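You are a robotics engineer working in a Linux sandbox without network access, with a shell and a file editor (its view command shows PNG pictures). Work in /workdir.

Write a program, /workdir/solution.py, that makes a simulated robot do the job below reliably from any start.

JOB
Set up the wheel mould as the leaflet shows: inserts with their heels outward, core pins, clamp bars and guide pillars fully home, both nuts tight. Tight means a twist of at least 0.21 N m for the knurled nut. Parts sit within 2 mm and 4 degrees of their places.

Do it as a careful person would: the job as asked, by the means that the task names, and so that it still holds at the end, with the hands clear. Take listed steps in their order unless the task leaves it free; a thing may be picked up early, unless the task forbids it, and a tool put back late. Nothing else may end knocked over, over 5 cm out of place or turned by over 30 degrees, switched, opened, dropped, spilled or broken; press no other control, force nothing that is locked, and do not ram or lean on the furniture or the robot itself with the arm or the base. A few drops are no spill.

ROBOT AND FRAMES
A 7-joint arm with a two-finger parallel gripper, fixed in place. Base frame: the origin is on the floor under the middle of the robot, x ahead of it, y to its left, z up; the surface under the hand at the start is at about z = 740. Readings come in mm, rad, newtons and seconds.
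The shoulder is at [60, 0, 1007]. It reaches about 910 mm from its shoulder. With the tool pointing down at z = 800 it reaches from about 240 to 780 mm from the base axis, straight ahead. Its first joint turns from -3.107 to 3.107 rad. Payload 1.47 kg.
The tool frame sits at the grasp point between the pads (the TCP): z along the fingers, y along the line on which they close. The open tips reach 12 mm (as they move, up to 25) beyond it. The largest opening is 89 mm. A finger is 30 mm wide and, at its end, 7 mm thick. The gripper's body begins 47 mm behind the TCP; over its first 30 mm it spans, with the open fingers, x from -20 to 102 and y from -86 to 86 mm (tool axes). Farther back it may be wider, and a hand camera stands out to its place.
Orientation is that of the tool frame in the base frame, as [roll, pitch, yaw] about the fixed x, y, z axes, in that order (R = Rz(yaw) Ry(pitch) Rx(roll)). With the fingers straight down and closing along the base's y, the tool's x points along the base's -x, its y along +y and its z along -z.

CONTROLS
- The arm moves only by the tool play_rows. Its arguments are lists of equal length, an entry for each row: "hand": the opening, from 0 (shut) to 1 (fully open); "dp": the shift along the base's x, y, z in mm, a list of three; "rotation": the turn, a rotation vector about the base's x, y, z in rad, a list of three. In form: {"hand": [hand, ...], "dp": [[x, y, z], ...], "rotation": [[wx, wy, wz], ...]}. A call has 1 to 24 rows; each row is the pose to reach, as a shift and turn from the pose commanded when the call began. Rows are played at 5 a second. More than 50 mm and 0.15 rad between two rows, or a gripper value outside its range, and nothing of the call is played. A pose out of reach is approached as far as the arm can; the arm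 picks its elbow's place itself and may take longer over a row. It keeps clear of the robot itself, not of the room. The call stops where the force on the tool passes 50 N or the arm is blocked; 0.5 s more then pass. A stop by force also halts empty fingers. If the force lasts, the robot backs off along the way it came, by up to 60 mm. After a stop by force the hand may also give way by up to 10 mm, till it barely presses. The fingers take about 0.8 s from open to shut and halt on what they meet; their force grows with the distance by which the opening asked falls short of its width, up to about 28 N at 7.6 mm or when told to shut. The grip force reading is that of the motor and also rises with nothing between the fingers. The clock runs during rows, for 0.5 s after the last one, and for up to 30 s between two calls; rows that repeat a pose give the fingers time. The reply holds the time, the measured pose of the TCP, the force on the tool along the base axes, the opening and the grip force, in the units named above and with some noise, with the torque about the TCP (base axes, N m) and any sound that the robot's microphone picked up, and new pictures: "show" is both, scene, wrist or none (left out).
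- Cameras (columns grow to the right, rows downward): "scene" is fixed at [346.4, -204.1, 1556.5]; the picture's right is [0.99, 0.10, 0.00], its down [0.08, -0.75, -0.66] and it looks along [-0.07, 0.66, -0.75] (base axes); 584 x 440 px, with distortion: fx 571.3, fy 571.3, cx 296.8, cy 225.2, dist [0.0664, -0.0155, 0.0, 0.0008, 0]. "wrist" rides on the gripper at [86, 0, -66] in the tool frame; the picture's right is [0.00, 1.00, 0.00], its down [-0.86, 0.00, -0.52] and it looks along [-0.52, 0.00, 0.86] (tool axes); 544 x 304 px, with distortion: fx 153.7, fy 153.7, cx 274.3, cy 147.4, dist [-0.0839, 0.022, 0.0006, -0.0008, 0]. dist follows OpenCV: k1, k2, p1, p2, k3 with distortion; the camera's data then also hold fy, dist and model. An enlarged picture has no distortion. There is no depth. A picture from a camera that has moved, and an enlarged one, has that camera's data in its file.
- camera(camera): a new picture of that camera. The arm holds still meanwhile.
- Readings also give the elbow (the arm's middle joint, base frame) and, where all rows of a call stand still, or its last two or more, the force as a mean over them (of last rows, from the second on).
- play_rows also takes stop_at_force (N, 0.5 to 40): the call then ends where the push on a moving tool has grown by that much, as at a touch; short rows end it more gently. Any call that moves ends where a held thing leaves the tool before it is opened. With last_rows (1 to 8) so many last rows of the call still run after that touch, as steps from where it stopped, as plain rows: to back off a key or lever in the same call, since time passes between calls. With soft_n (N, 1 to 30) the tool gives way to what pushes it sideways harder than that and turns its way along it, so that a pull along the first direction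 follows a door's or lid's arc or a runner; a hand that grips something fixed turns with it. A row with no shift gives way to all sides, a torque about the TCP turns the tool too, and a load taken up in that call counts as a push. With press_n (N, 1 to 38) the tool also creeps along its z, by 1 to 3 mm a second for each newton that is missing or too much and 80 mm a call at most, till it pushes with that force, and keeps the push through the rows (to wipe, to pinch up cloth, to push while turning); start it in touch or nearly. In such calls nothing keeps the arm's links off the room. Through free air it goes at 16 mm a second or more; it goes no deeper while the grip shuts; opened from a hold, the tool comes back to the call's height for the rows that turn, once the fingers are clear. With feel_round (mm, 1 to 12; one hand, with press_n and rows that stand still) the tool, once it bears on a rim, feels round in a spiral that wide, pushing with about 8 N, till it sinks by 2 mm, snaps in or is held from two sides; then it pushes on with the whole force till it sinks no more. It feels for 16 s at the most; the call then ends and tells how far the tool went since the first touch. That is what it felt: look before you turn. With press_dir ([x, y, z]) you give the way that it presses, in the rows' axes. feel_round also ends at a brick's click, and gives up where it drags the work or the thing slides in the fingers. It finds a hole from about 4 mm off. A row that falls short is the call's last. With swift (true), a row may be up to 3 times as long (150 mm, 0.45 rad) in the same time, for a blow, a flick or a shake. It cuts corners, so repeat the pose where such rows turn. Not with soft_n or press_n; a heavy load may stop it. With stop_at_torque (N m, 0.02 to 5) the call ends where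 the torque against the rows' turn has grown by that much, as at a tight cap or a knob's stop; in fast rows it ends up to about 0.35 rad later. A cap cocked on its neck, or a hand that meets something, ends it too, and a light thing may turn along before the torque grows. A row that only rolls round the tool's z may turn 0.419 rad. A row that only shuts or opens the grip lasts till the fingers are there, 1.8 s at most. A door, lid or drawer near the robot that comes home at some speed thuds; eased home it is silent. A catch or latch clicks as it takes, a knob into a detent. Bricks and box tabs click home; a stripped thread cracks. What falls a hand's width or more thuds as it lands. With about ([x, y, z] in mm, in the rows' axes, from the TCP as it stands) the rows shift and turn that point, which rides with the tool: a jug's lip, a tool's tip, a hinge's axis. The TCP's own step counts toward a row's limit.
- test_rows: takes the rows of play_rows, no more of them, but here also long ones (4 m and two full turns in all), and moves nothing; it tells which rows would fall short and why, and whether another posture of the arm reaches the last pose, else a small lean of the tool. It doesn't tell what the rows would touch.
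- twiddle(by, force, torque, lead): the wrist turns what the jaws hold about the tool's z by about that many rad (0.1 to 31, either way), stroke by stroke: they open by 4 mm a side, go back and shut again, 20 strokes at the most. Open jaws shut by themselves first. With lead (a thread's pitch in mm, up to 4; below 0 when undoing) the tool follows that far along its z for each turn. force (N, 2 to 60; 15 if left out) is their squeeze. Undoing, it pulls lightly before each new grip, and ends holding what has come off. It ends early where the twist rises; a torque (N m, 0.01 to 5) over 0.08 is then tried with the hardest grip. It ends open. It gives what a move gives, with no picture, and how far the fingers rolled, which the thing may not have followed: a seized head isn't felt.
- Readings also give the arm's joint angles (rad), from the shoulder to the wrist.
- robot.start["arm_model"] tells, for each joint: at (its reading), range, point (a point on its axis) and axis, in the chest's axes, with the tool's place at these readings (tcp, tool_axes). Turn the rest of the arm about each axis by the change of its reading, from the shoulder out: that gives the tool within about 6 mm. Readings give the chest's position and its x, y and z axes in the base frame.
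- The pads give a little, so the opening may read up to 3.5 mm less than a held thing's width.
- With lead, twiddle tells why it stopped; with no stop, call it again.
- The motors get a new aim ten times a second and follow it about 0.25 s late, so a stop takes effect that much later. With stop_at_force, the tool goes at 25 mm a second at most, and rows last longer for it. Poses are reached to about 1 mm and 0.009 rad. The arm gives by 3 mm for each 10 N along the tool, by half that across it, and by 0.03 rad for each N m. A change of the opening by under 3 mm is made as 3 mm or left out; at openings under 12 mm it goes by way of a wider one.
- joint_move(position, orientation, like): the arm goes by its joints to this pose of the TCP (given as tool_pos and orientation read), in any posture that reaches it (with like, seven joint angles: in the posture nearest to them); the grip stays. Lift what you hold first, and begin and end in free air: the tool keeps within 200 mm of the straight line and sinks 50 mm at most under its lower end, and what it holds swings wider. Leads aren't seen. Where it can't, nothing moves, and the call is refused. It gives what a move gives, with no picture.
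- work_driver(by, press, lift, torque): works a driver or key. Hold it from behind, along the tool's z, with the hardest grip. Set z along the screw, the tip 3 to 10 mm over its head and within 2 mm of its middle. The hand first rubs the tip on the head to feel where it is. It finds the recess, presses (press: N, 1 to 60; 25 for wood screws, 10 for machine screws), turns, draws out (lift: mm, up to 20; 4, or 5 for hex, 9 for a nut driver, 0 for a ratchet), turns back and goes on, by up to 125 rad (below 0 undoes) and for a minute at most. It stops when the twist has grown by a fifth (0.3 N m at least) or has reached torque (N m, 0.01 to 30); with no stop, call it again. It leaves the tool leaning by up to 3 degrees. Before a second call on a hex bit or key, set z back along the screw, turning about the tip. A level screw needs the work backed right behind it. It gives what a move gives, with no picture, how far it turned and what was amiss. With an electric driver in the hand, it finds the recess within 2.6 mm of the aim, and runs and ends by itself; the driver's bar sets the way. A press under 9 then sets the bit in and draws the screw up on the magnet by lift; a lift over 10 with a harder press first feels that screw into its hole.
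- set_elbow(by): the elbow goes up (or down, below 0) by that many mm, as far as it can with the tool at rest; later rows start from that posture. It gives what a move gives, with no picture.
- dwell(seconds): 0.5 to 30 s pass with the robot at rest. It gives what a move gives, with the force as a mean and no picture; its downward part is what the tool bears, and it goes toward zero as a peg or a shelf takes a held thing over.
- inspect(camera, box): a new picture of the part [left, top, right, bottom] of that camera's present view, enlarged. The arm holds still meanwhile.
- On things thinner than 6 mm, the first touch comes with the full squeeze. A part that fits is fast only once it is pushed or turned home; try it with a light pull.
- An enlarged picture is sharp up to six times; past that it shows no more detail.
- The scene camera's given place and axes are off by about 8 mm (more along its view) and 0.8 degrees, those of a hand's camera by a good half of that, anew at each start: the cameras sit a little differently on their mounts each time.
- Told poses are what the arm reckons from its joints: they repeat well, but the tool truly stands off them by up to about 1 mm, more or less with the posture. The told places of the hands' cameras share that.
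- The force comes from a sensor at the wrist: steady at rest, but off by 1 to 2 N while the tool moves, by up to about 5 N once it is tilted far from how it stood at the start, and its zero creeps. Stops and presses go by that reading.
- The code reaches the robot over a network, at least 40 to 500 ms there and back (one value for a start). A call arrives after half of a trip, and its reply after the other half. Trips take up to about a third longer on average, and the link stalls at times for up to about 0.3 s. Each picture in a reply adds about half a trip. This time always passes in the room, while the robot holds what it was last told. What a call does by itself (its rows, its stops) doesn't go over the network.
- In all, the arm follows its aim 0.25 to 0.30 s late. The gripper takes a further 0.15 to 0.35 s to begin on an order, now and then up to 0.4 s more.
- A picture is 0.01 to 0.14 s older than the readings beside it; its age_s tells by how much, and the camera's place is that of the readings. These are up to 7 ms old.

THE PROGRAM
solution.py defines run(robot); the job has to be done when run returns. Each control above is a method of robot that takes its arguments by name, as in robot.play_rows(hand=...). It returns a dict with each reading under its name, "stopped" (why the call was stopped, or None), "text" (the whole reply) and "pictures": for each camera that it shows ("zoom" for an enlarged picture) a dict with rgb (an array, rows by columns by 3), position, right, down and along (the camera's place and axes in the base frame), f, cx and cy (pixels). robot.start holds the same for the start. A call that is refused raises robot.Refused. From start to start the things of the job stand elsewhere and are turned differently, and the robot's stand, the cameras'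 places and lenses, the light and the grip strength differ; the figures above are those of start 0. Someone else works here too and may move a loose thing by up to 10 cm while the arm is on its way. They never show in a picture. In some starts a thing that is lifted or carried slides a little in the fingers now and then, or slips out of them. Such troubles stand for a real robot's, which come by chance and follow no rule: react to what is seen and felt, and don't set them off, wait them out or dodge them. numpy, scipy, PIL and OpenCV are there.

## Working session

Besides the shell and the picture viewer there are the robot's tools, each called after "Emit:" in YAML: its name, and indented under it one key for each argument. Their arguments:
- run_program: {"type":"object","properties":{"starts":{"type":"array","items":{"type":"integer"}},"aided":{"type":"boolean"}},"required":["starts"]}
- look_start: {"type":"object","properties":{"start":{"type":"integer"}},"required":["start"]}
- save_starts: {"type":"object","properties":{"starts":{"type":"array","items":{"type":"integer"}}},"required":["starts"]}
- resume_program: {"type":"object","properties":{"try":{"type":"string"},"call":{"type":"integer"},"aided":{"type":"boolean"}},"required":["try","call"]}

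Start 0 reads:
time: 0.0
tool_pos: [22.6, 385.6, 1066.2]
orientation: [-3.14, 0.0, -3.14]
contact_force: [0.0, 0.0, 0.0]
torque: [0.0, 0.0, 0.0]
opening: 88.8
finger_force: 0.1
joint angles: [1.658, -0.309, 0.007, 2.072, 0.002, 1.381, -1.478]
elbow: [63.1, -38.9, 1302.0]
chest position: [-0.1, -0.1, 1007.1]
chest axes: [[1.0, 0.0004, 0.0], [-0.0004, 1.0, 0.0], [0.0, 0.0, 1.0]]
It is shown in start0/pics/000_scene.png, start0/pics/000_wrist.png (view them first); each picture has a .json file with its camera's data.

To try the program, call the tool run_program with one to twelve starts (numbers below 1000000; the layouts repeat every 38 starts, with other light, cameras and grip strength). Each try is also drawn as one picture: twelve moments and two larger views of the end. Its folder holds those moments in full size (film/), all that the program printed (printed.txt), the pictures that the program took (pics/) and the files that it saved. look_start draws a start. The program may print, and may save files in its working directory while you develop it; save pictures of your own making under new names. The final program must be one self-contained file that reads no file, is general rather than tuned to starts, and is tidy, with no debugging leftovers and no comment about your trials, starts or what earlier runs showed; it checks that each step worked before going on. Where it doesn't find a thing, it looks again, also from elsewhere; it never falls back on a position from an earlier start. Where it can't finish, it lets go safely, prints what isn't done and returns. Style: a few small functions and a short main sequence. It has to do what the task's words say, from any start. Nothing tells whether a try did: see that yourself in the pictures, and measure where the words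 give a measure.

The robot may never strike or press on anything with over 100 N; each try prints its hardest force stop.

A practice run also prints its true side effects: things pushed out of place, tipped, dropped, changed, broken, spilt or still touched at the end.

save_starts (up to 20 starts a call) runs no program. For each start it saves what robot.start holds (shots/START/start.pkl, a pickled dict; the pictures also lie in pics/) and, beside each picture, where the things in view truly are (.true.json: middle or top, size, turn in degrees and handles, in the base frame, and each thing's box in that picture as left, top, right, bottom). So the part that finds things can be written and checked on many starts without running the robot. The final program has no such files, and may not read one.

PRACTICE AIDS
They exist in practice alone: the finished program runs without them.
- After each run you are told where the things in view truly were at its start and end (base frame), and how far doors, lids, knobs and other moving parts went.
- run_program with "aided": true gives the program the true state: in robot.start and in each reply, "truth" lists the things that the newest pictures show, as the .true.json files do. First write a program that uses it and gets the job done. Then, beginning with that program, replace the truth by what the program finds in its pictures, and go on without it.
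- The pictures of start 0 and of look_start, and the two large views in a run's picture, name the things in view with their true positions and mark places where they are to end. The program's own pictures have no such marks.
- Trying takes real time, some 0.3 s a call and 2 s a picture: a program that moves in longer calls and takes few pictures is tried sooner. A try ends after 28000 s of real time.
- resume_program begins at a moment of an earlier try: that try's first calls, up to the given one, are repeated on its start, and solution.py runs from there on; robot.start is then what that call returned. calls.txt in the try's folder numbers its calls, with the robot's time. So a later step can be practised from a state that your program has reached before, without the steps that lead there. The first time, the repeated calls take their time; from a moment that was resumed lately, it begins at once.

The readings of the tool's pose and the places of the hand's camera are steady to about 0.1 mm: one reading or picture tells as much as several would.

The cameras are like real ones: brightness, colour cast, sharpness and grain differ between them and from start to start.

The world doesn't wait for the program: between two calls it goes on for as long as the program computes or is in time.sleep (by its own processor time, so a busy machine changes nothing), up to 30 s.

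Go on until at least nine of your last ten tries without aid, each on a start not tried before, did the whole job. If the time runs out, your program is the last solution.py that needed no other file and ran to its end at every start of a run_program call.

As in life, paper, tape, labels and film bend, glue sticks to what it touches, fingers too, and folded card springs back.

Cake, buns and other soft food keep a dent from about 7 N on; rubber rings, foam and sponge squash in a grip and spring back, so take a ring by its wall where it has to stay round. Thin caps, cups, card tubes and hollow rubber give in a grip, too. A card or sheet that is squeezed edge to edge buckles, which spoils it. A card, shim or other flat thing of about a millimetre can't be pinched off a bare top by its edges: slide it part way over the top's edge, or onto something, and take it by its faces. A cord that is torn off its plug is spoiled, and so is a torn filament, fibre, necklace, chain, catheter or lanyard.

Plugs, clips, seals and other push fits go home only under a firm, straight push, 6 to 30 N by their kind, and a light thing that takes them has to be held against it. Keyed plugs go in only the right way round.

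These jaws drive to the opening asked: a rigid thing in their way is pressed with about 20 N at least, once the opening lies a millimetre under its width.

```bash
cd /workdir; ls -laR . | head -50; cat start0/pics/*.json; nproc; python3 -c "import sys, numpy, scipy, cv2; print(sys.version, numpy.__version__, scipy.__version__, cv2.__version__)"
```

```text
.:
total 16
drwxr-xr-x  4 agent agent 4096 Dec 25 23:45 .
drwxr-xr-x 22 root  root  4096 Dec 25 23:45 ..
drwxr-xr-x  2 agent agent 4096 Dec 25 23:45 pics
drwxr-xr-x  3 agent agent 4096 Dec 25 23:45 start0

./pics:
total 8
drwxr-xr-x 2 agent agent 4096 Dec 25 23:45 .
drwxr-xr-x 4 agent agent 4096 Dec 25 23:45 ..

./start0:
total 12
drwxr-xr-x 3 agent agent 4096 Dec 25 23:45 .
drwxr-xr-x 4 agent agent 4096 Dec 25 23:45 ..
drwxr-xr-x 2 agent agent 4096 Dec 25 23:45 pics

./start0/pics:
total 684
drwxr-xr-x 2 agent agent   4096 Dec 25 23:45 .
drwxr-xr-x 3 agent agent   4096 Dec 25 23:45 ..
-rw-r--r-- 1 agent agent    270 Jan  1  1970 000_scene.json
-rw-r--r-- 1 agent agent 427686 Jan  1  1970 000_scene.png
-rw-r--r-- 1 agent agent    273 Jan  1  1970 000_wrist.json
-rw-r--r-- 1 agent agent 250400 Jan  1  1970 000_wrist.png
{"position": [346.4, -204.1, 1556.5], "right": [0.9949, 0.1013, 0.0], "down": [0.076, -0.7468, -0.6607], "along": [-0.0669, 0.6573, -0.7507], "f": 571.3, "cx": 296.8, "cy": 225.2, "fy": 571.3, "dist": [0.0664, -0.0155, 0.0, 0.0008, 0], "model": "radial", "age_s": 0.083}{"position": [-64.0, 385.9, 1133.9], "right": [-0.0009, 1.0, -0.0006], "down": [0.8564, 0.0011, 0.5163], "along": [0.5163, -0.0001, -0.8564], "f": 153.7, "cx": 274.3, "cy": 147.4, "fy": 153.7, "dist": [-0.0839, 0.022, 0.0006, -0.0008, 0], "model": "radial", "age_s": 0.027}2
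3.13.15 (main, Aug  5 2026, 12:25:43) [GCC 15.3.0] 2.3.5 1.16.1 4.12.0
```

View /workdir/start0/pics/000_scene.png

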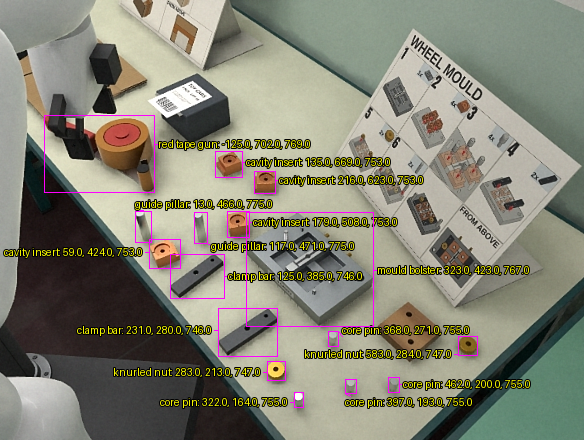

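View /workdir/start0/pics/000_wrist.png

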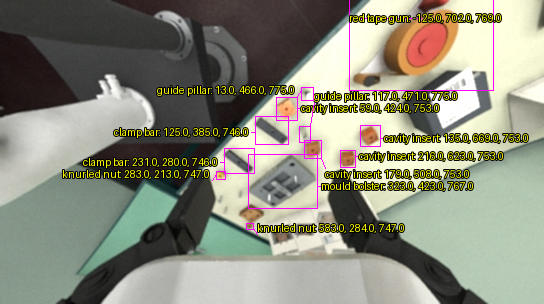

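```bash
cd /workdir; cat > solution.py <<'E'
def run(robot):
    print({k:(v if k not in('pictures',) else {c:{kk:(vv if kk!='rgb' else vv.shape) for kk,vv in p.items()} for c,p in v.items()}) for k,v in robot.start.items()})
    for box in ([335,25,560,310],[370,40,480,150],[420,100,555,220],[340,110,450,220],[410,190,520,310],[240,210,380,330],[120,200,260,300],[260,320,420,420],[370,290,490,400],[200,140,290,210]):
        r=robot.inspect(camera='scene',box=box)
        print(r['text'])
        print({kk:(vv if kk!='rgb' else vv.shape) for kk,vv in r['pictures']['zoom'].items()})
E
```

```text
(no output)
```

Emit:
run_program:
  starts: [0]
  aided: true

```text
start 0: the program ran to its end; ended at 4 s after 10 calls; force stops 0; side effects: none; picture: runs/001_start0/film.png
truly, at the start (base frame, mm): cavity insert middle [216.0, 623.0, 753.0], turned -172.0 degrees; core pin middle [397.0, 193.0, 755.0], turned 119.0 degrees; cavity insert middle [179.0, 508.0, 753.0], turned 107.0 degrees; core pin middle [368.0, 271.0, 755.0], turned -170.0 degrees; cavity insert middle [135.0, 669.0, 753.0], turned -144.0 degrees; core pin middle [462.0, 200.0, 755.0], turned -81.0 degrees; cavity insert middle [59.0, 424.0, 753.0], turned 33.0 degrees; core pin middle [322.0, 164.0, 755.0], turned -140.0 degrees; clamp bar middle [125.0, 385.0, 746.0], turned 141.0 degrees; guide pillar middle [117.0, 471.0, 775.0], turned -82.0 degrees; clamp bar middle [231.0, 280.0, 746.0], turned 133.0 degrees; guide pillar middle [13.0, 466.0, 775.0], turned -10.0 degrees; knurled nut middle [283.0, 213.0, 747.0], turned 117.0 degrees; knurled nut middle [583.0, 284.0, 747.0], turned 136.0 degrees; mould bolster middle [323.0, 423.0, 767.0], turned -45.0 degrees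; red tape gun middle [-125.0, 702.0, 769.0], turned -25.0 degrees
truly, at the end (base frame, mm): cavity insert middle [216.0, 623.0, 753.0], turned -172.0 degrees; core pin middle [397.0, 193.0, 755.0], turned 119.0 degrees; cavity insert middle [179.0, 508.0, 753.0], turned 107.0 degrees; core pin middle [368.0, 271.0, 755.0], turned -170.0 degrees; cavity insert middle [135.0, 669.0, 753.0], turned -144.0 degrees; core pin middle [462.0, 200.0, 755.0], turned -81.0 degrees; cavity insert middle [59.0, 424.0, 753.0], turned 33.0 degrees; core pin middle [322.0, 164.0, 755.0], turned -140.0 degrees; clamp bar middle [125.0, 385.0, 746.0], turned 141.0 degrees; guide pillar middle [117.0, 471.0, 775.0], turned -82.0 degrees; clamp bar middle [231.0, 280.0, 746.0], turned 133.0 degrees; guide pillar middle [13.0, 466.0, 775.0], turned -10.0 degrees; knurled nut middle [283.0, 213.0, 747.0], turned 117.0 degrees; knurled nut middle [583.0, 284.0, 747.0], turned 136.0 degrees; mould bolster middle [323.0, 423.0, 767.0], turned -45.0 degrees; red tape gun middle [-125.0, 702.0, 769.0], turned -25.0 degrees
 0.6573, -0.7507]), 'f': 2317.9, 'cx': -223.8, 'cy': 745.3, 'age_s': 0.1, 'rgb': (443, 584, 3)}
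3.71 times; it has an f, cx and cy of its own
{'position': array([ 346.4, -204.1, 1556.5]), 'right': array([0.9949, 0.1013, 0.    ]), 'down': array([ 0.076 , -0.7468, -0.6607]), 'along': array([-0.0669,  0.6573, -0.7507]), 'f': 2120.8, 'cx': -408.0, 'cy': 461.7, 'age_s': 0.09, 'rgb': (443, 584, 3)}
4.04 times; it has an f, cx and cy of its own
{'position': array([ 346.4, -204.1, 1556.5]), 'right': array([0.9949, 0.1013, 0.    ]), 'down': array([ 0.076 , -0.7468, -0.6607]), 'along': array([-0.0669,  0.6573, -0.7507]), 'f': 2307.6, 'cx': -102.7, 'cy': 463.7, 'age_s': 0.099, 'rgb': (443, 584, 3)}
3.70 times; it has an f, cx and cy of its own
{'position': array([ 346.4, -204.1, 1556.5]), 'right': array([0.9949, 0.1013, 0.    ]), 'down': array([ 0.076 , -0.7468, -0.6607]), 'along': array([-0.0669,  0.6573, -0.7507]), 'f': 2116.4, 'cx': -326.0, 'cy': 129.8, 'age_s': 0.089, 'rgb': (443, 584, 3)}
3.70 times; it has an f, cx and cy of its own
{'position': array([ 346.4, -204.1, 1556.5]), 'right': array([0.9949, 0.1013, 0.    ]), 'down': array([ 0.076 , -0.7468, -0.6607]), 'along': array([-0.0669,  0.6573, -0.7507]), 'f': 2113.6, 'cx': 243.4, 'cy': 56.1, 'age_s': 0.069, 'rgb': (443, 584, 3)}
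4.20 times; it has an f, cx and cy of its own
{'position': array([ 346.4, -204.1, 1556.5]), 'right': array([0.9949, 0.1013, 0.    ]), 'down': array([ 0.076 , -0.7468, -0.6607]), 'along': array([-0.0669,  0.6573, -0.7507]), 'f': 2398.8, 'cx': 738.2, 'cy': 117.2, 'age_s': 0.069, 'rgb': (443, 584, 3)}
3.67 times; it has an f, cx and cy of its own
{'position': array([ 346.4, -204.1, 1556.5]), 'right': array([0.9949, 0.1013, 0.    ]), 'down': array([ 0.076 , -0.7468, -0.6607]), 'along': array([-0.0669,  0.6573, -0.7507]), 'f': 2094.5, 'cx': 134.7, 'cy': -305.9, 'age_s': 0.126, 'rgb': (443, 584, 3)}
4.05 times; it has an f, cx and cy of its own
{'position': array([ 346.4, -204.1, 1556.5]), 'right': array([0.9949, 0.1013, 0.    ]), 'down': array([ 0.076 , -0.7468, -0.6607]), 'along': array([-0.0669,  0.6573, -0.7507]), 'f': 2314.4, 'cx': -243.1, 'cy': -260.5, 'age_s': 0.116, 'rgb': (443, 584, 3)}
6.34 times; it has an f, cx and cy of its own
{'position': array([ 346.4, -204.1, 1556.5]), 'right': array([0.9949, 0.1013, 0.    ]), 'down': array([ 0.076 , -0.7468, -0.6607]), 'along': array([-0.0669,  0.6573, -0.7507]), 'f': 3620.8, 'cx': 619.8, 'cy': 538.9, 'age_s': 0.115, 'rgb': (443, 584, 3)}
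```

Emit:
save_starts:
  starts: [0,1,2,3,4,5,6,7,8,9,10,11,12,13,14,15,16,17,18,19]

```text
shots/0: start.pkl, pics/000_scene.true.json, pics/000_wrist.true.json
shots/1: start.pkl, pics/000_scene.true.json, pics/000_wrist.true.json
shots/2: start.pkl, pics/000_scene.true.json, pics/000_wrist.true.json
shots/3: start.pkl, pics/000_scene.true.json, pics/000_wrist.true.json
shots/4: start.pkl, pics/000_scene.true.json, pics/000_wrist.true.json
shots/5: start.pkl, pics/000_scene.true.json, pics/000_wrist.true.json
shots/6: start.pkl, pics/000_scene.true.json, pics/000_wrist.true.json
shots/7: start.pkl, pics/000_scene.true.json, pics/000_wrist.true.json
shots/8: start.pkl, pics/000_scene.true.json, pics/000_wrist.true.json
shots/9: start.pkl, pics/000_scene.true.json, pics/000_wrist.true.json
shots/10: start.pkl, pics/000_scene.true.json, pics/000_wrist.true.json
shots/11: start.pkl, pics/000_scene.true.json, pics/000_wrist.true.json
shots/12: start.pkl, pics/000_scene.true.json, pics/000_wrist.true.json
shots/13: start.pkl, pics/000_scene.true.json, pics/000_wrist.true.json
shots/14: start.pkl, pics/000_scene.true.json, pics/000_wrist.true.json
shots/15: start.pkl, pics/000_scene.true.json, pics/000_wrist.true.json
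shots/16: start.pkl, pics/000_scene.true.json, pics/000_wrist.true.json
shots/17: start.pkl, pics/000_scene.true.json, pics/000_wrist.true.json
shots/18: start.pkl, pics/000_scene.true.json, pics/000_wrist.true.json
shots/19: start.pkl, pics/000_scene.true.json, pics/000_wrist.true.json
```

```bash
cd /workdir; ls -R runs/001_start0 shots/0; cat runs/001_start0/printed.txt | head -c 7000; cat shots/0/pics/000_scene.true.json
```

```text
runs/001_start0:
calls.txt
film
film.png
pics
printed.txt
solution.py

runs/001_start0/film:
00_0s.png
01_0s.png
02_0s.png
03_0s.png
04_0s.png
05_0s.png
06_4s.png
07_4s.png
08_4s.png
09_4s.png
10_4s.png
11_4s.png

runs/001_start0/pics:
000_scene.json
000_scene.png
000_wrist.json
000_wrist.png
001_zoom.json
001_zoom.png
002_zoom.json
002_zoom.png
003_zoom.json
003_zoom.png
004_zoom.json
004_zoom.png
005_zoom.json
005_zoom.png
006_zoom.json
006_zoom.png
007_zoom.json
007_zoom.png
008_zoom.json
008_zoom.png
009_zoom.json
009_zoom.png
010_zoom.json
010_zoom.png

shots/0:
pics
start.pkl

shots/0/pics:
000_scene.json
000_scene.png
000_scene.true.json
000_wrist.json
000_wrist.png
000_wrist.true.json
{'stopped': None, 'text': 'time: 0.0\ntool_pos: [22.6, 385.6, 1066.2]\norientation: [-3.14, 0.0, -3.14]\ncontact_force: [0.0, 0.0, 0.0]\ntorque: [0.0, 0.0, 0.0]\nopening: 88.8\nfinger_force: 0.1\njoint angles: [1.658, -0.309, 0.007, 2.072, 0.002, 1.381, -1.478]\nelbow: [63.1, -38.9, 1302.0]\nchest position: [-0.1, -0.1, 1007.1]\nchest axes: [[1.0, 0.0004, 0.0], [-0.0004, 1.0, 0.0], [0.0, 0.0, 1.0]]', 'time': 0.0, 'tool_pos': [22.6, 385.6, 1066.2], 'orientation': [-3.14, 0.0, -3.14], 'contact_force': [0.0, 0.0, 0.0], 'torque': [0.0, 0.0, 0.0], 'opening': 88.8, 'finger_force': 0.1, 'joint angles': [1.658, -0.309, 0.007, 2.072, 0.002, 1.381, -1.478],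 'elbow': [63.1, -38.9, 1302.0], 'chest position': [-0.1, -0.1, 1007.1], 'chest axes': [[1.0, 0.0004, 0.0], [-0.0004, 1.0, 0.0], [0.0, 0.0, 1.0]], 'truth': [{'name': 'cavity insert', 'centre': [216.0, 623.0, 753.0], 'size': [42.0, 36.0, 26.0], 'yaw': -172.0, 'tilt': 0, 'foot_top_z': [740.0, 766.0]}, {'name': 'core pin', 'centre': [397.0, 193.0, 755.0], 'size': [14.0, 14.0, 30.0], 'yaw': 119.0, 'tilt': 0, 'foot_top_z': [740.0, 770.0]}, {'name': 'cavity insert', 'centre': [179.0, 508.0, 753.0], 'size': [42.0, 36.0, 26.0], 'yaw': 107.0, 'tilt': 0, 'foot_top_z': [740.0, 766.0]}, {'name': 'core pin', 'centre': [368.0, 271.0, 755.0], 'size': [14.0, 14.0, 30.0], 'yaw': -170.0, 'tilt': 0, 'foot_top_z': [740.0, 770.0]}, {'name': 'cavity insert', 'centre': [135.0, 669.0, 753.0], 'size': [42.0, 36.0, 26.0], 'yaw': -144.0, 'tilt': 0, 'foot_top_z': [740.0, 766.0]}, {'name': 'core pin', 'centre': [462.0, 200.0, 755.0], 'size': [14.0, 14.0, 30.0], 'yaw': -81.0, 'tilt': 0, 'foot_top_z': [740.0, 770.0]}, {'name': 'cavity insert', 'centre': [59.0, 424.0, 753.0], 'size': [42.0, 36.0, 26.0], 'yaw': 33.0, 'tilt': 0, 'foot_top_z': [740.0, 766.0]}, {'name': 'core pin', 'centre': [322.0, 164.0, 755.0], 'size': [14.0, 14.0, 30.0], 'yaw': -140.0, 'tilt': 0, 'foot_top_z': [740.0, 770.0]}, {'name': 'clamp bar', 'centre': [125.0, 385.0, 746.0], 'size': [26.0, 100.0, 12.0], 'yaw': 141.0, 'tilt': 0, 'foot_top_z': [740.0, 752.0]}, {'name': 'guide pillar', 'centre': [117.0, 471.0, 775.0], 'size': [16.0, 16.0, 70.0], 'yaw': -82.0, 'tilt': 0, 'foot_top_z': [740.0, 810.0]}, {'name': 'clamp bar', 'centre': [231.0, 280.0, 746.0], 'size': [26.0, 100.0, 12.0], 'yaw': 133.0, 'tilt': 0, 'foot_top_z': [740.0, 752.0]}, {'name': 'guide pillar', 'centre': [13.0, 466.0, 775.0], 'size': [16.0, 16.0, 70.0], 'yaw': -10.0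, 'tilt': 0, 'foot_top_z': [740.0, 810.0]}, {'name': 'knurled nut', 'centre': [283.0, 213.0, 747.0], 'size': [28.0, 27.0, 14.0], 'yaw': 117.0, 'tilt': 0, 'foot_top_z': [740.0, 754.0]}, {'name': 'knurled nut', 'centre': [583.0, 284.0, 747.0], 'size': [28.0, 27.0, 14.0], 'yaw': 136.0, 'tilt': 0, 'foot_top_z': [740.0, 754.0]}, {'name': 'mould bolster', 'centre': [323.0, 423.0, 767.0], 'size': [200.0, 139.0, 54.0], 'yaw': -45.0, 'tilt': 0, 'foot_top_z': [740.0, 794.0]}, {'name': 'red tape gun', 'centre': [-125.0, 702.0, 769.0], 'size': [307.0, 125.0, 58.0], 'yaw': -25.0, 'tilt': 0, 'foot_top_z': [740.0, 798.0], 'handles': [[-217.0, 725.0, 769.0]]}], 'pictures': {'scene': {'position': array([ 346.4, -204.1, 1556.5]), 'right': array([0.9949, 0.1013, 0.    ]), 'down': array([ 0.076 , -0.7468, -0.6607]), 'along': array([-0.0669,  0.6573, -0.7507]), 'f': 571.3, 'cx': 296.8, 'cy': 225.2, 'fy': 571.3, 'dist': array([ 0.0664, -0.0155,  0.    ,  0.0008,  0.    ]), 'model': 'radial', 'age_s': 0.083, 'rgb': (440, 584, 3)}, 'wrist': {'position': array([ -64. ,  385.9, 1133.9]), 'right': array([-9.e-04,  1.e+00, -6.e-04]), 'down': array([0.8564, 0.0011, 0.5163]), 'along': array([ 5.163e-01, -1.000e-04, -8.564e-01]), 'f': 153.7, 'cx': 274.3, 'cy': 147.4, 'fy': 153.7, 'dist': array([-0.0839,  0.022 ,  0.0006, -0.0008,  0.    ]), 'model': 'radial', 'age_s': 0.027, 'rgb': (304, 544, 3)}}, 'arm_model': {'at': [1.65806, -0.30962, 0.00733, 2.07171, 0.00244, 1.38038, -1.47794], 'range': [[-3.05433, 3.05433], [-2.02458, 2.05949], [-3.05433, 3.05433], [-0.05236, 3.15905], [-3.05433, 3.05433], [-1.65806, 3.10669], [-3.05433, 3.05433]], 'point': [[60.0, 0.0, 0.0], [60.0, 0.0, 0.0], [67.8, -89.0, 279.1], [63.0, -39.2, 295.1], [30.0, 310.2, 306.0], [30.0, 310.2, 306.0], [22.9, 385.8, 209.0]], 'axis':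 [[0.0, 0.0, 1.0], [-0.9962, -0.0872, 0.0], [0.0266, -0.3036, 0.9524], [-0.9956, -0.0941, -0.0022], [-0.092, 0.9774, -0.1901], [-0.9956, -0.0936, 0.0002], [-0.0002, -0.001, -1.0]], 'slides': [False, False, False, False, False, False, False], 'tcp': [22.8, 385.7, 59.2], 'tool_axes': [[-1.0, -0.0009, 0.0002], [-0.0009, 1.0, -0.001], [-0.0002, -0.001, -1.0]]}}
1.56 times; it has an f, cx and cy of its own
{'position': array([ 346.4, -204.1, 1556.5]), 'right': array([0.9949, 0.1013, 0.    ]), 'down': array([ 0.076 , -0.7468, -0.6607]), 'along': array([-0.0669,  0.6573, -0.7507]), 'f': 893.2, 'cx': 122.1, 'cy': 310.4, 'age_s': 0.09, 'rgb': (443, 584, 3)}
4.06 times; it has an f, cx and cy of its own
{'position': array([ 346.4, -204.1, 1556.5]), 'right': array([0.9949, 0.1013, 0.    ]), 'down': array([ 0.076 , -0.7468, -0.6607]), 'along': array([-0.0669,  0.6573, -0.7507]), 'f': 2317.9, 'cx': -223.8, 'cy': 745.3, 'age_s': 0.1, 'rgb': (443, 584, 3)}
3.71 times; it has an f, cx and cy of its own
{'position': array([ 346.4, -204.1, 1556.5]), 'right': array([0.9949, 0.1013, 0.    ]), 'down': array([ 0.076 , -0.7468, -0.6607]), 'along': array([-0.0669,  0.6573, -0.7507]), 'f': 2120.8, 'cx': -408.0, 'cy': 461.7, 'age_s': 0.09, 'rgb': (443, 584, 3)}
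4.04 times; it has an f, cx and cy of its own
{'position': array([ 346.4, -204.1, 1556.5]), 'right': array([0.9949, 0.1013, 0.    ]), 'down': array([ 0.076 , -0.7468, -0.6607]), 'along': array([-0.0669,  0.6573, -0.7507]), 'f': 2307.6, 'cx': -102.7, 'cy': 463.7, 'age_s': 0.099, 'rgb': (443, 584, 3)}
3.70 times; it has an f, cx and cy of its own
{'position': array([ 346.4, -204.1, 1556.5]), 'right': array([0.9949, 0.1013, 0.    ]), 'down': array([ 0.076 , -0.7468, -0.6607]), 'along': array([-0.0669,  0.6573, -0.7507]), 'f': 2116.4, 'cx': -326.0, 'cy': 129.8, 'age_s': 0.089, 'rgb': (443, 584, 3)}
3.70 times; it has an f, cx and cy of its own
{'position': array([ 346.4, -204.1, 1556.5]), 'right': array([0.9949, 0.1013, 0.    ]), 'down': array([ 0.076 , -0.7468, -0.6607]), 'along': array([-0.0669,  0.6573, -0.7507]), 'f': 2113.6, 'cx': 243.4, 'cy': 56.1, 'age_s': 0.069, 'rgb': (443, 584, 3)}
4.20 times; it has an f, cx and cy of its own
{'position': array([ 346.4, -204.1, 1556.5]), 'right': array([0.9949, 0.1013, 0.    ]), 'down': array([ 0.076 , -0.7468, -0.6607]), 'along': array([-0.0669,  0.6573, -0.7507]), 'f': 2398.8, 'cx': 738.2, 'cy': 117.2, 'age_s': 0.069, 'rgb': (443, 584, 3)}
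3.67 times; it has an f, cx and cy of its own
{'position': array([ 346.4, -204.1, 1556.5]), 'right': array([0.9949, 0.1013, 0.    ]), 'down': array([ 0.076 , -0.7468, -0.6607]), 'along': array([-0.0669,  0.6573, -0.7507]), 'f': 2094.5, 'cx': 134.7, 'cy': -305.9, 'age_s': 0.126, 'rgb':{"time_s": 0.0, "things": [{"name": "cavity insert", "centre": [216.0, 623.0, 753.0], "size": [42.0, 36.0, 26.0], "yaw": -172.0, "tilt": 0, "foot_top_z": [740.0, 766.0], "box": [254, 171, 275, 193]}, {"name": "core pin", "centre": [397.0, 193.0, 755.0], "size": [14.0, 14.0, 30.0], "yaw": 119.0, "tilt": 0, "foot_top_z": [740.0, 770.0], "box": [345, 379, 356, 393]}, {"name": "cavity insert", "centre": [179.0, 508.0, 753.0], "size": [42.0, 36.0, 26.0], "yaw": 107.0, "tilt": 0, "foot_top_z": [740.0, 766.0], "box": [227, 211, 249, 237]}, {"name": "core pin", "centre": [368.0, 271.0, 755.0], "size": [14.0, 14.0, 30.0], "yaw": -170.0, "tilt": 0, "foot_top_z": [740.0, 770.0], "box": [328, 331, 338, 346]}, {"name": "cavity insert", "centre": [135.0, 669.0, 753.0], "size": [42.0, 36.0, 26.0], "yaw": -144.0, "tilt": 0, "foot_top_z": [740.0, 766.0], "box": [215, 151, 242, 177]}, {"name": "core pin", "centre": [462.0, 200.0, 755.0], "size": [14.0, 14.0, 30.0], "yaw": -81.0, "tilt": 0, "foot_top_z": [740.0, 770.0], "box": [388, 377, 399, 392]}, {"name": "cavity insert", "centre": [59.0, 424.0, 753.0], "size": [42.0, 36.0, 26.0], "yaw": 33.0, "tilt": 0, "foot_top_z": [740.0, 766.0], "box": [149, 239, 180, 268]}, {"name": "core pin", "centre": [322.0, 164.0, 755.0], "size": [14.0, 14.0, 30.0], "yaw": -140.0, "tilt": 0, "foot_top_z": [740.0, 770.0], "box": [294, 392, 303, 407]}, {"name": "clamp bar", "centre": [125.0, 385.0, 746.0], "size": [26.0, 100.0, 12.0], "yaw": 141.0, "tilt": 0, "foot_top_z": [740.0,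 752.0], "box": [170, 254, 224, 298]}, {"name": "guide pillar", "centre": [117.0, 471.0, 775.0], "size": [16.0, 16.0, 70.0], "yaw": -82.0, "tilt": 0, "foot_top_z": [740.0, 810.0], "box": [194, 212, 207, 243]}, {"name": "clamp bar", "centre": [231.0, 280.0, 746.0], "size": [26.0, 100.0, 12.0], "yaw": 133.0, "tilt": 0, "foot_top_z": [740.0, 752.0], "box": [218, 308, 277, 356]}, {"name": "guide pillar", "centre": [13.0, 466.0, 775.0], "size": [16.0, 16.0, 70.0], "yaw": -10.0, "tilt": 0, "foot_top_z": [740.0, 810.0], "box": [135, 211, 151, 242]}, {"name": "knurled nut", "centre": [283.0, 213.0, 747.0], "size": [28.0, 27.0, 14.0], "yaw": 117.0, "tilt": 0, "foot_top_z": [740.0, 754.0], "box": [267, 361, 285, 380]}, {"name": "knurled nut", "centre": [583.0, 284.0, 747.0], "size": [28.0, 27.0, 14.0], "yaw": 136.0, "tilt": 0, "foot_top_z": [740.0, 754.0], "box": [458, 336, 477, 355]}, {"name": "mould bolster", "centre": [323.0, 423.0, 767.0], "size": [200.0, 139.0, 54.0], "yaw": -45.0, "tilt": 0, "foot_top_z": [740.0, 794.0], "box": [246, 212, 373, 326]}, {"name": "red tape gun", "centre": [-125.0, 702.0, 769.0], "size": [307.0, 125.0, 58.0], "yaw": -25.0, "tilt": 0, "foot_top_z": [740.0, 798.0], "handles": [[-217.0, 725.0, 769.0]], "box": [44, 115, 154, 192]}]}
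```

View /workdir/runs/001_start0/film.png

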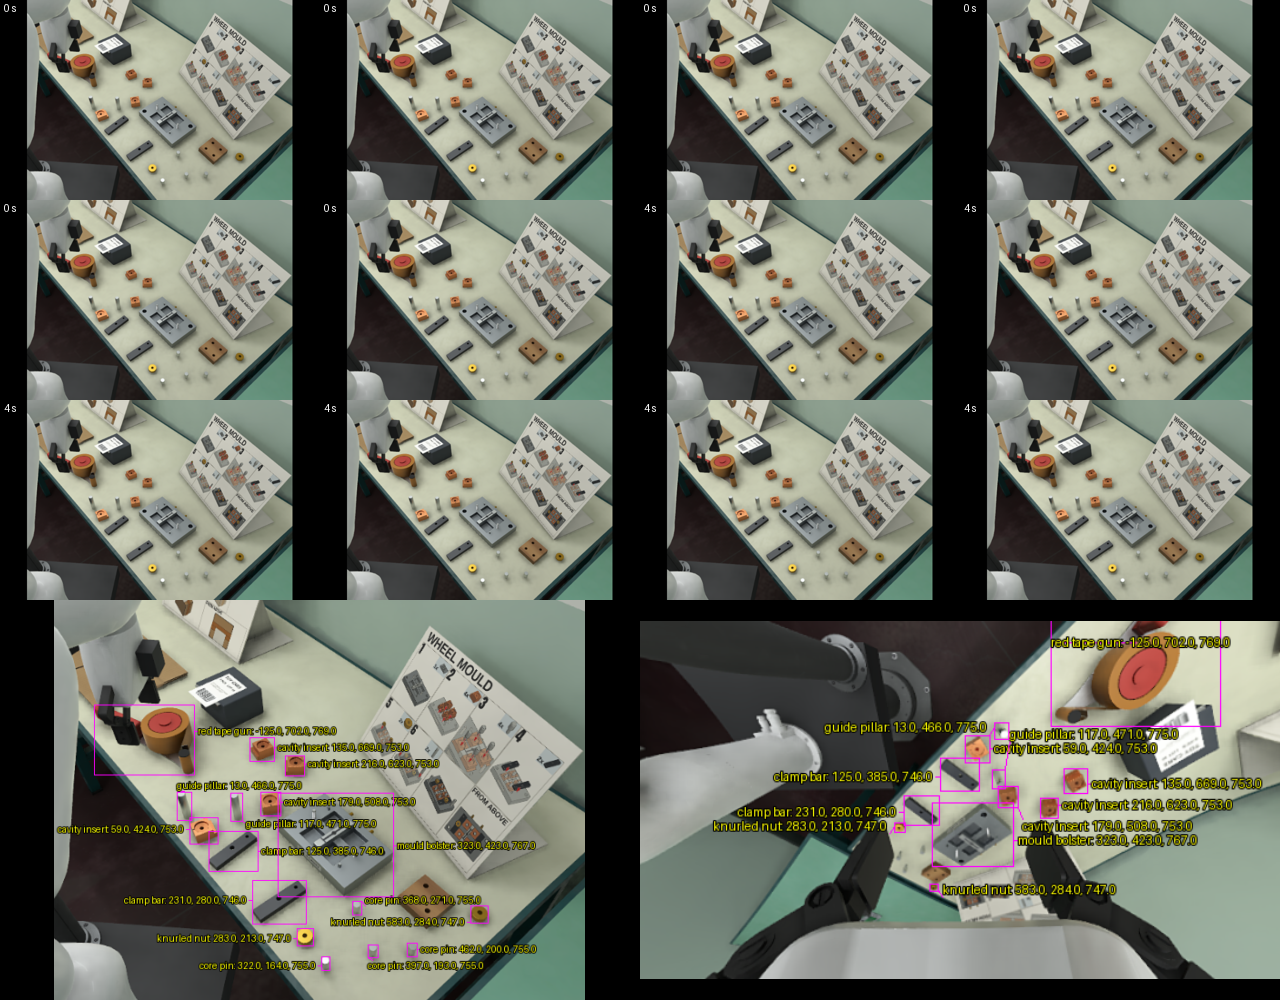

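```bash
cd /workdir; mkdir -p v; cat > mont.py <<'E'
import sys, cv2, numpy as np
def mont(files, out, cols=2, scale=1.0):
    ims=[cv2.imread(f) if isinstance(f,str) else f for f in files]
    ims=[cv2.resize(i,None,fx=scale,fy=scale,interpolation=cv2.INTER_CUBIC if scale>1 else cv2.INTER_AREA) for i in ims]
    h=max(i.shape[0] for i in ims); w=max(i.shape[1] for i in ims)
    rows=(len(ims)+cols-1)//cols
    M=np.zeros((rows*h,cols*w,3),np.uint8)
    for k,i in enumerate(ims):
        M[k//cols*h:k//cols*h+i.shape[0],k%cols*w:k%cols*w+i.shape[1]]=i
    cv2.imwrite(out,M)
if __name__=='__main__':
    mont(sys.argv[4:],sys.argv[1],int(sys.argv[2]),float(sys.argv[3]))
E
P=runs/001_start0/pics; python3 mont.py v/a.png 2 1.3 $P/00{2,3,4,5}_zoom.png; python3 mont.py v/b.png 2 1.3 $P/00{6,7,8,9}_zoom.png
```

```text
(no output)
```

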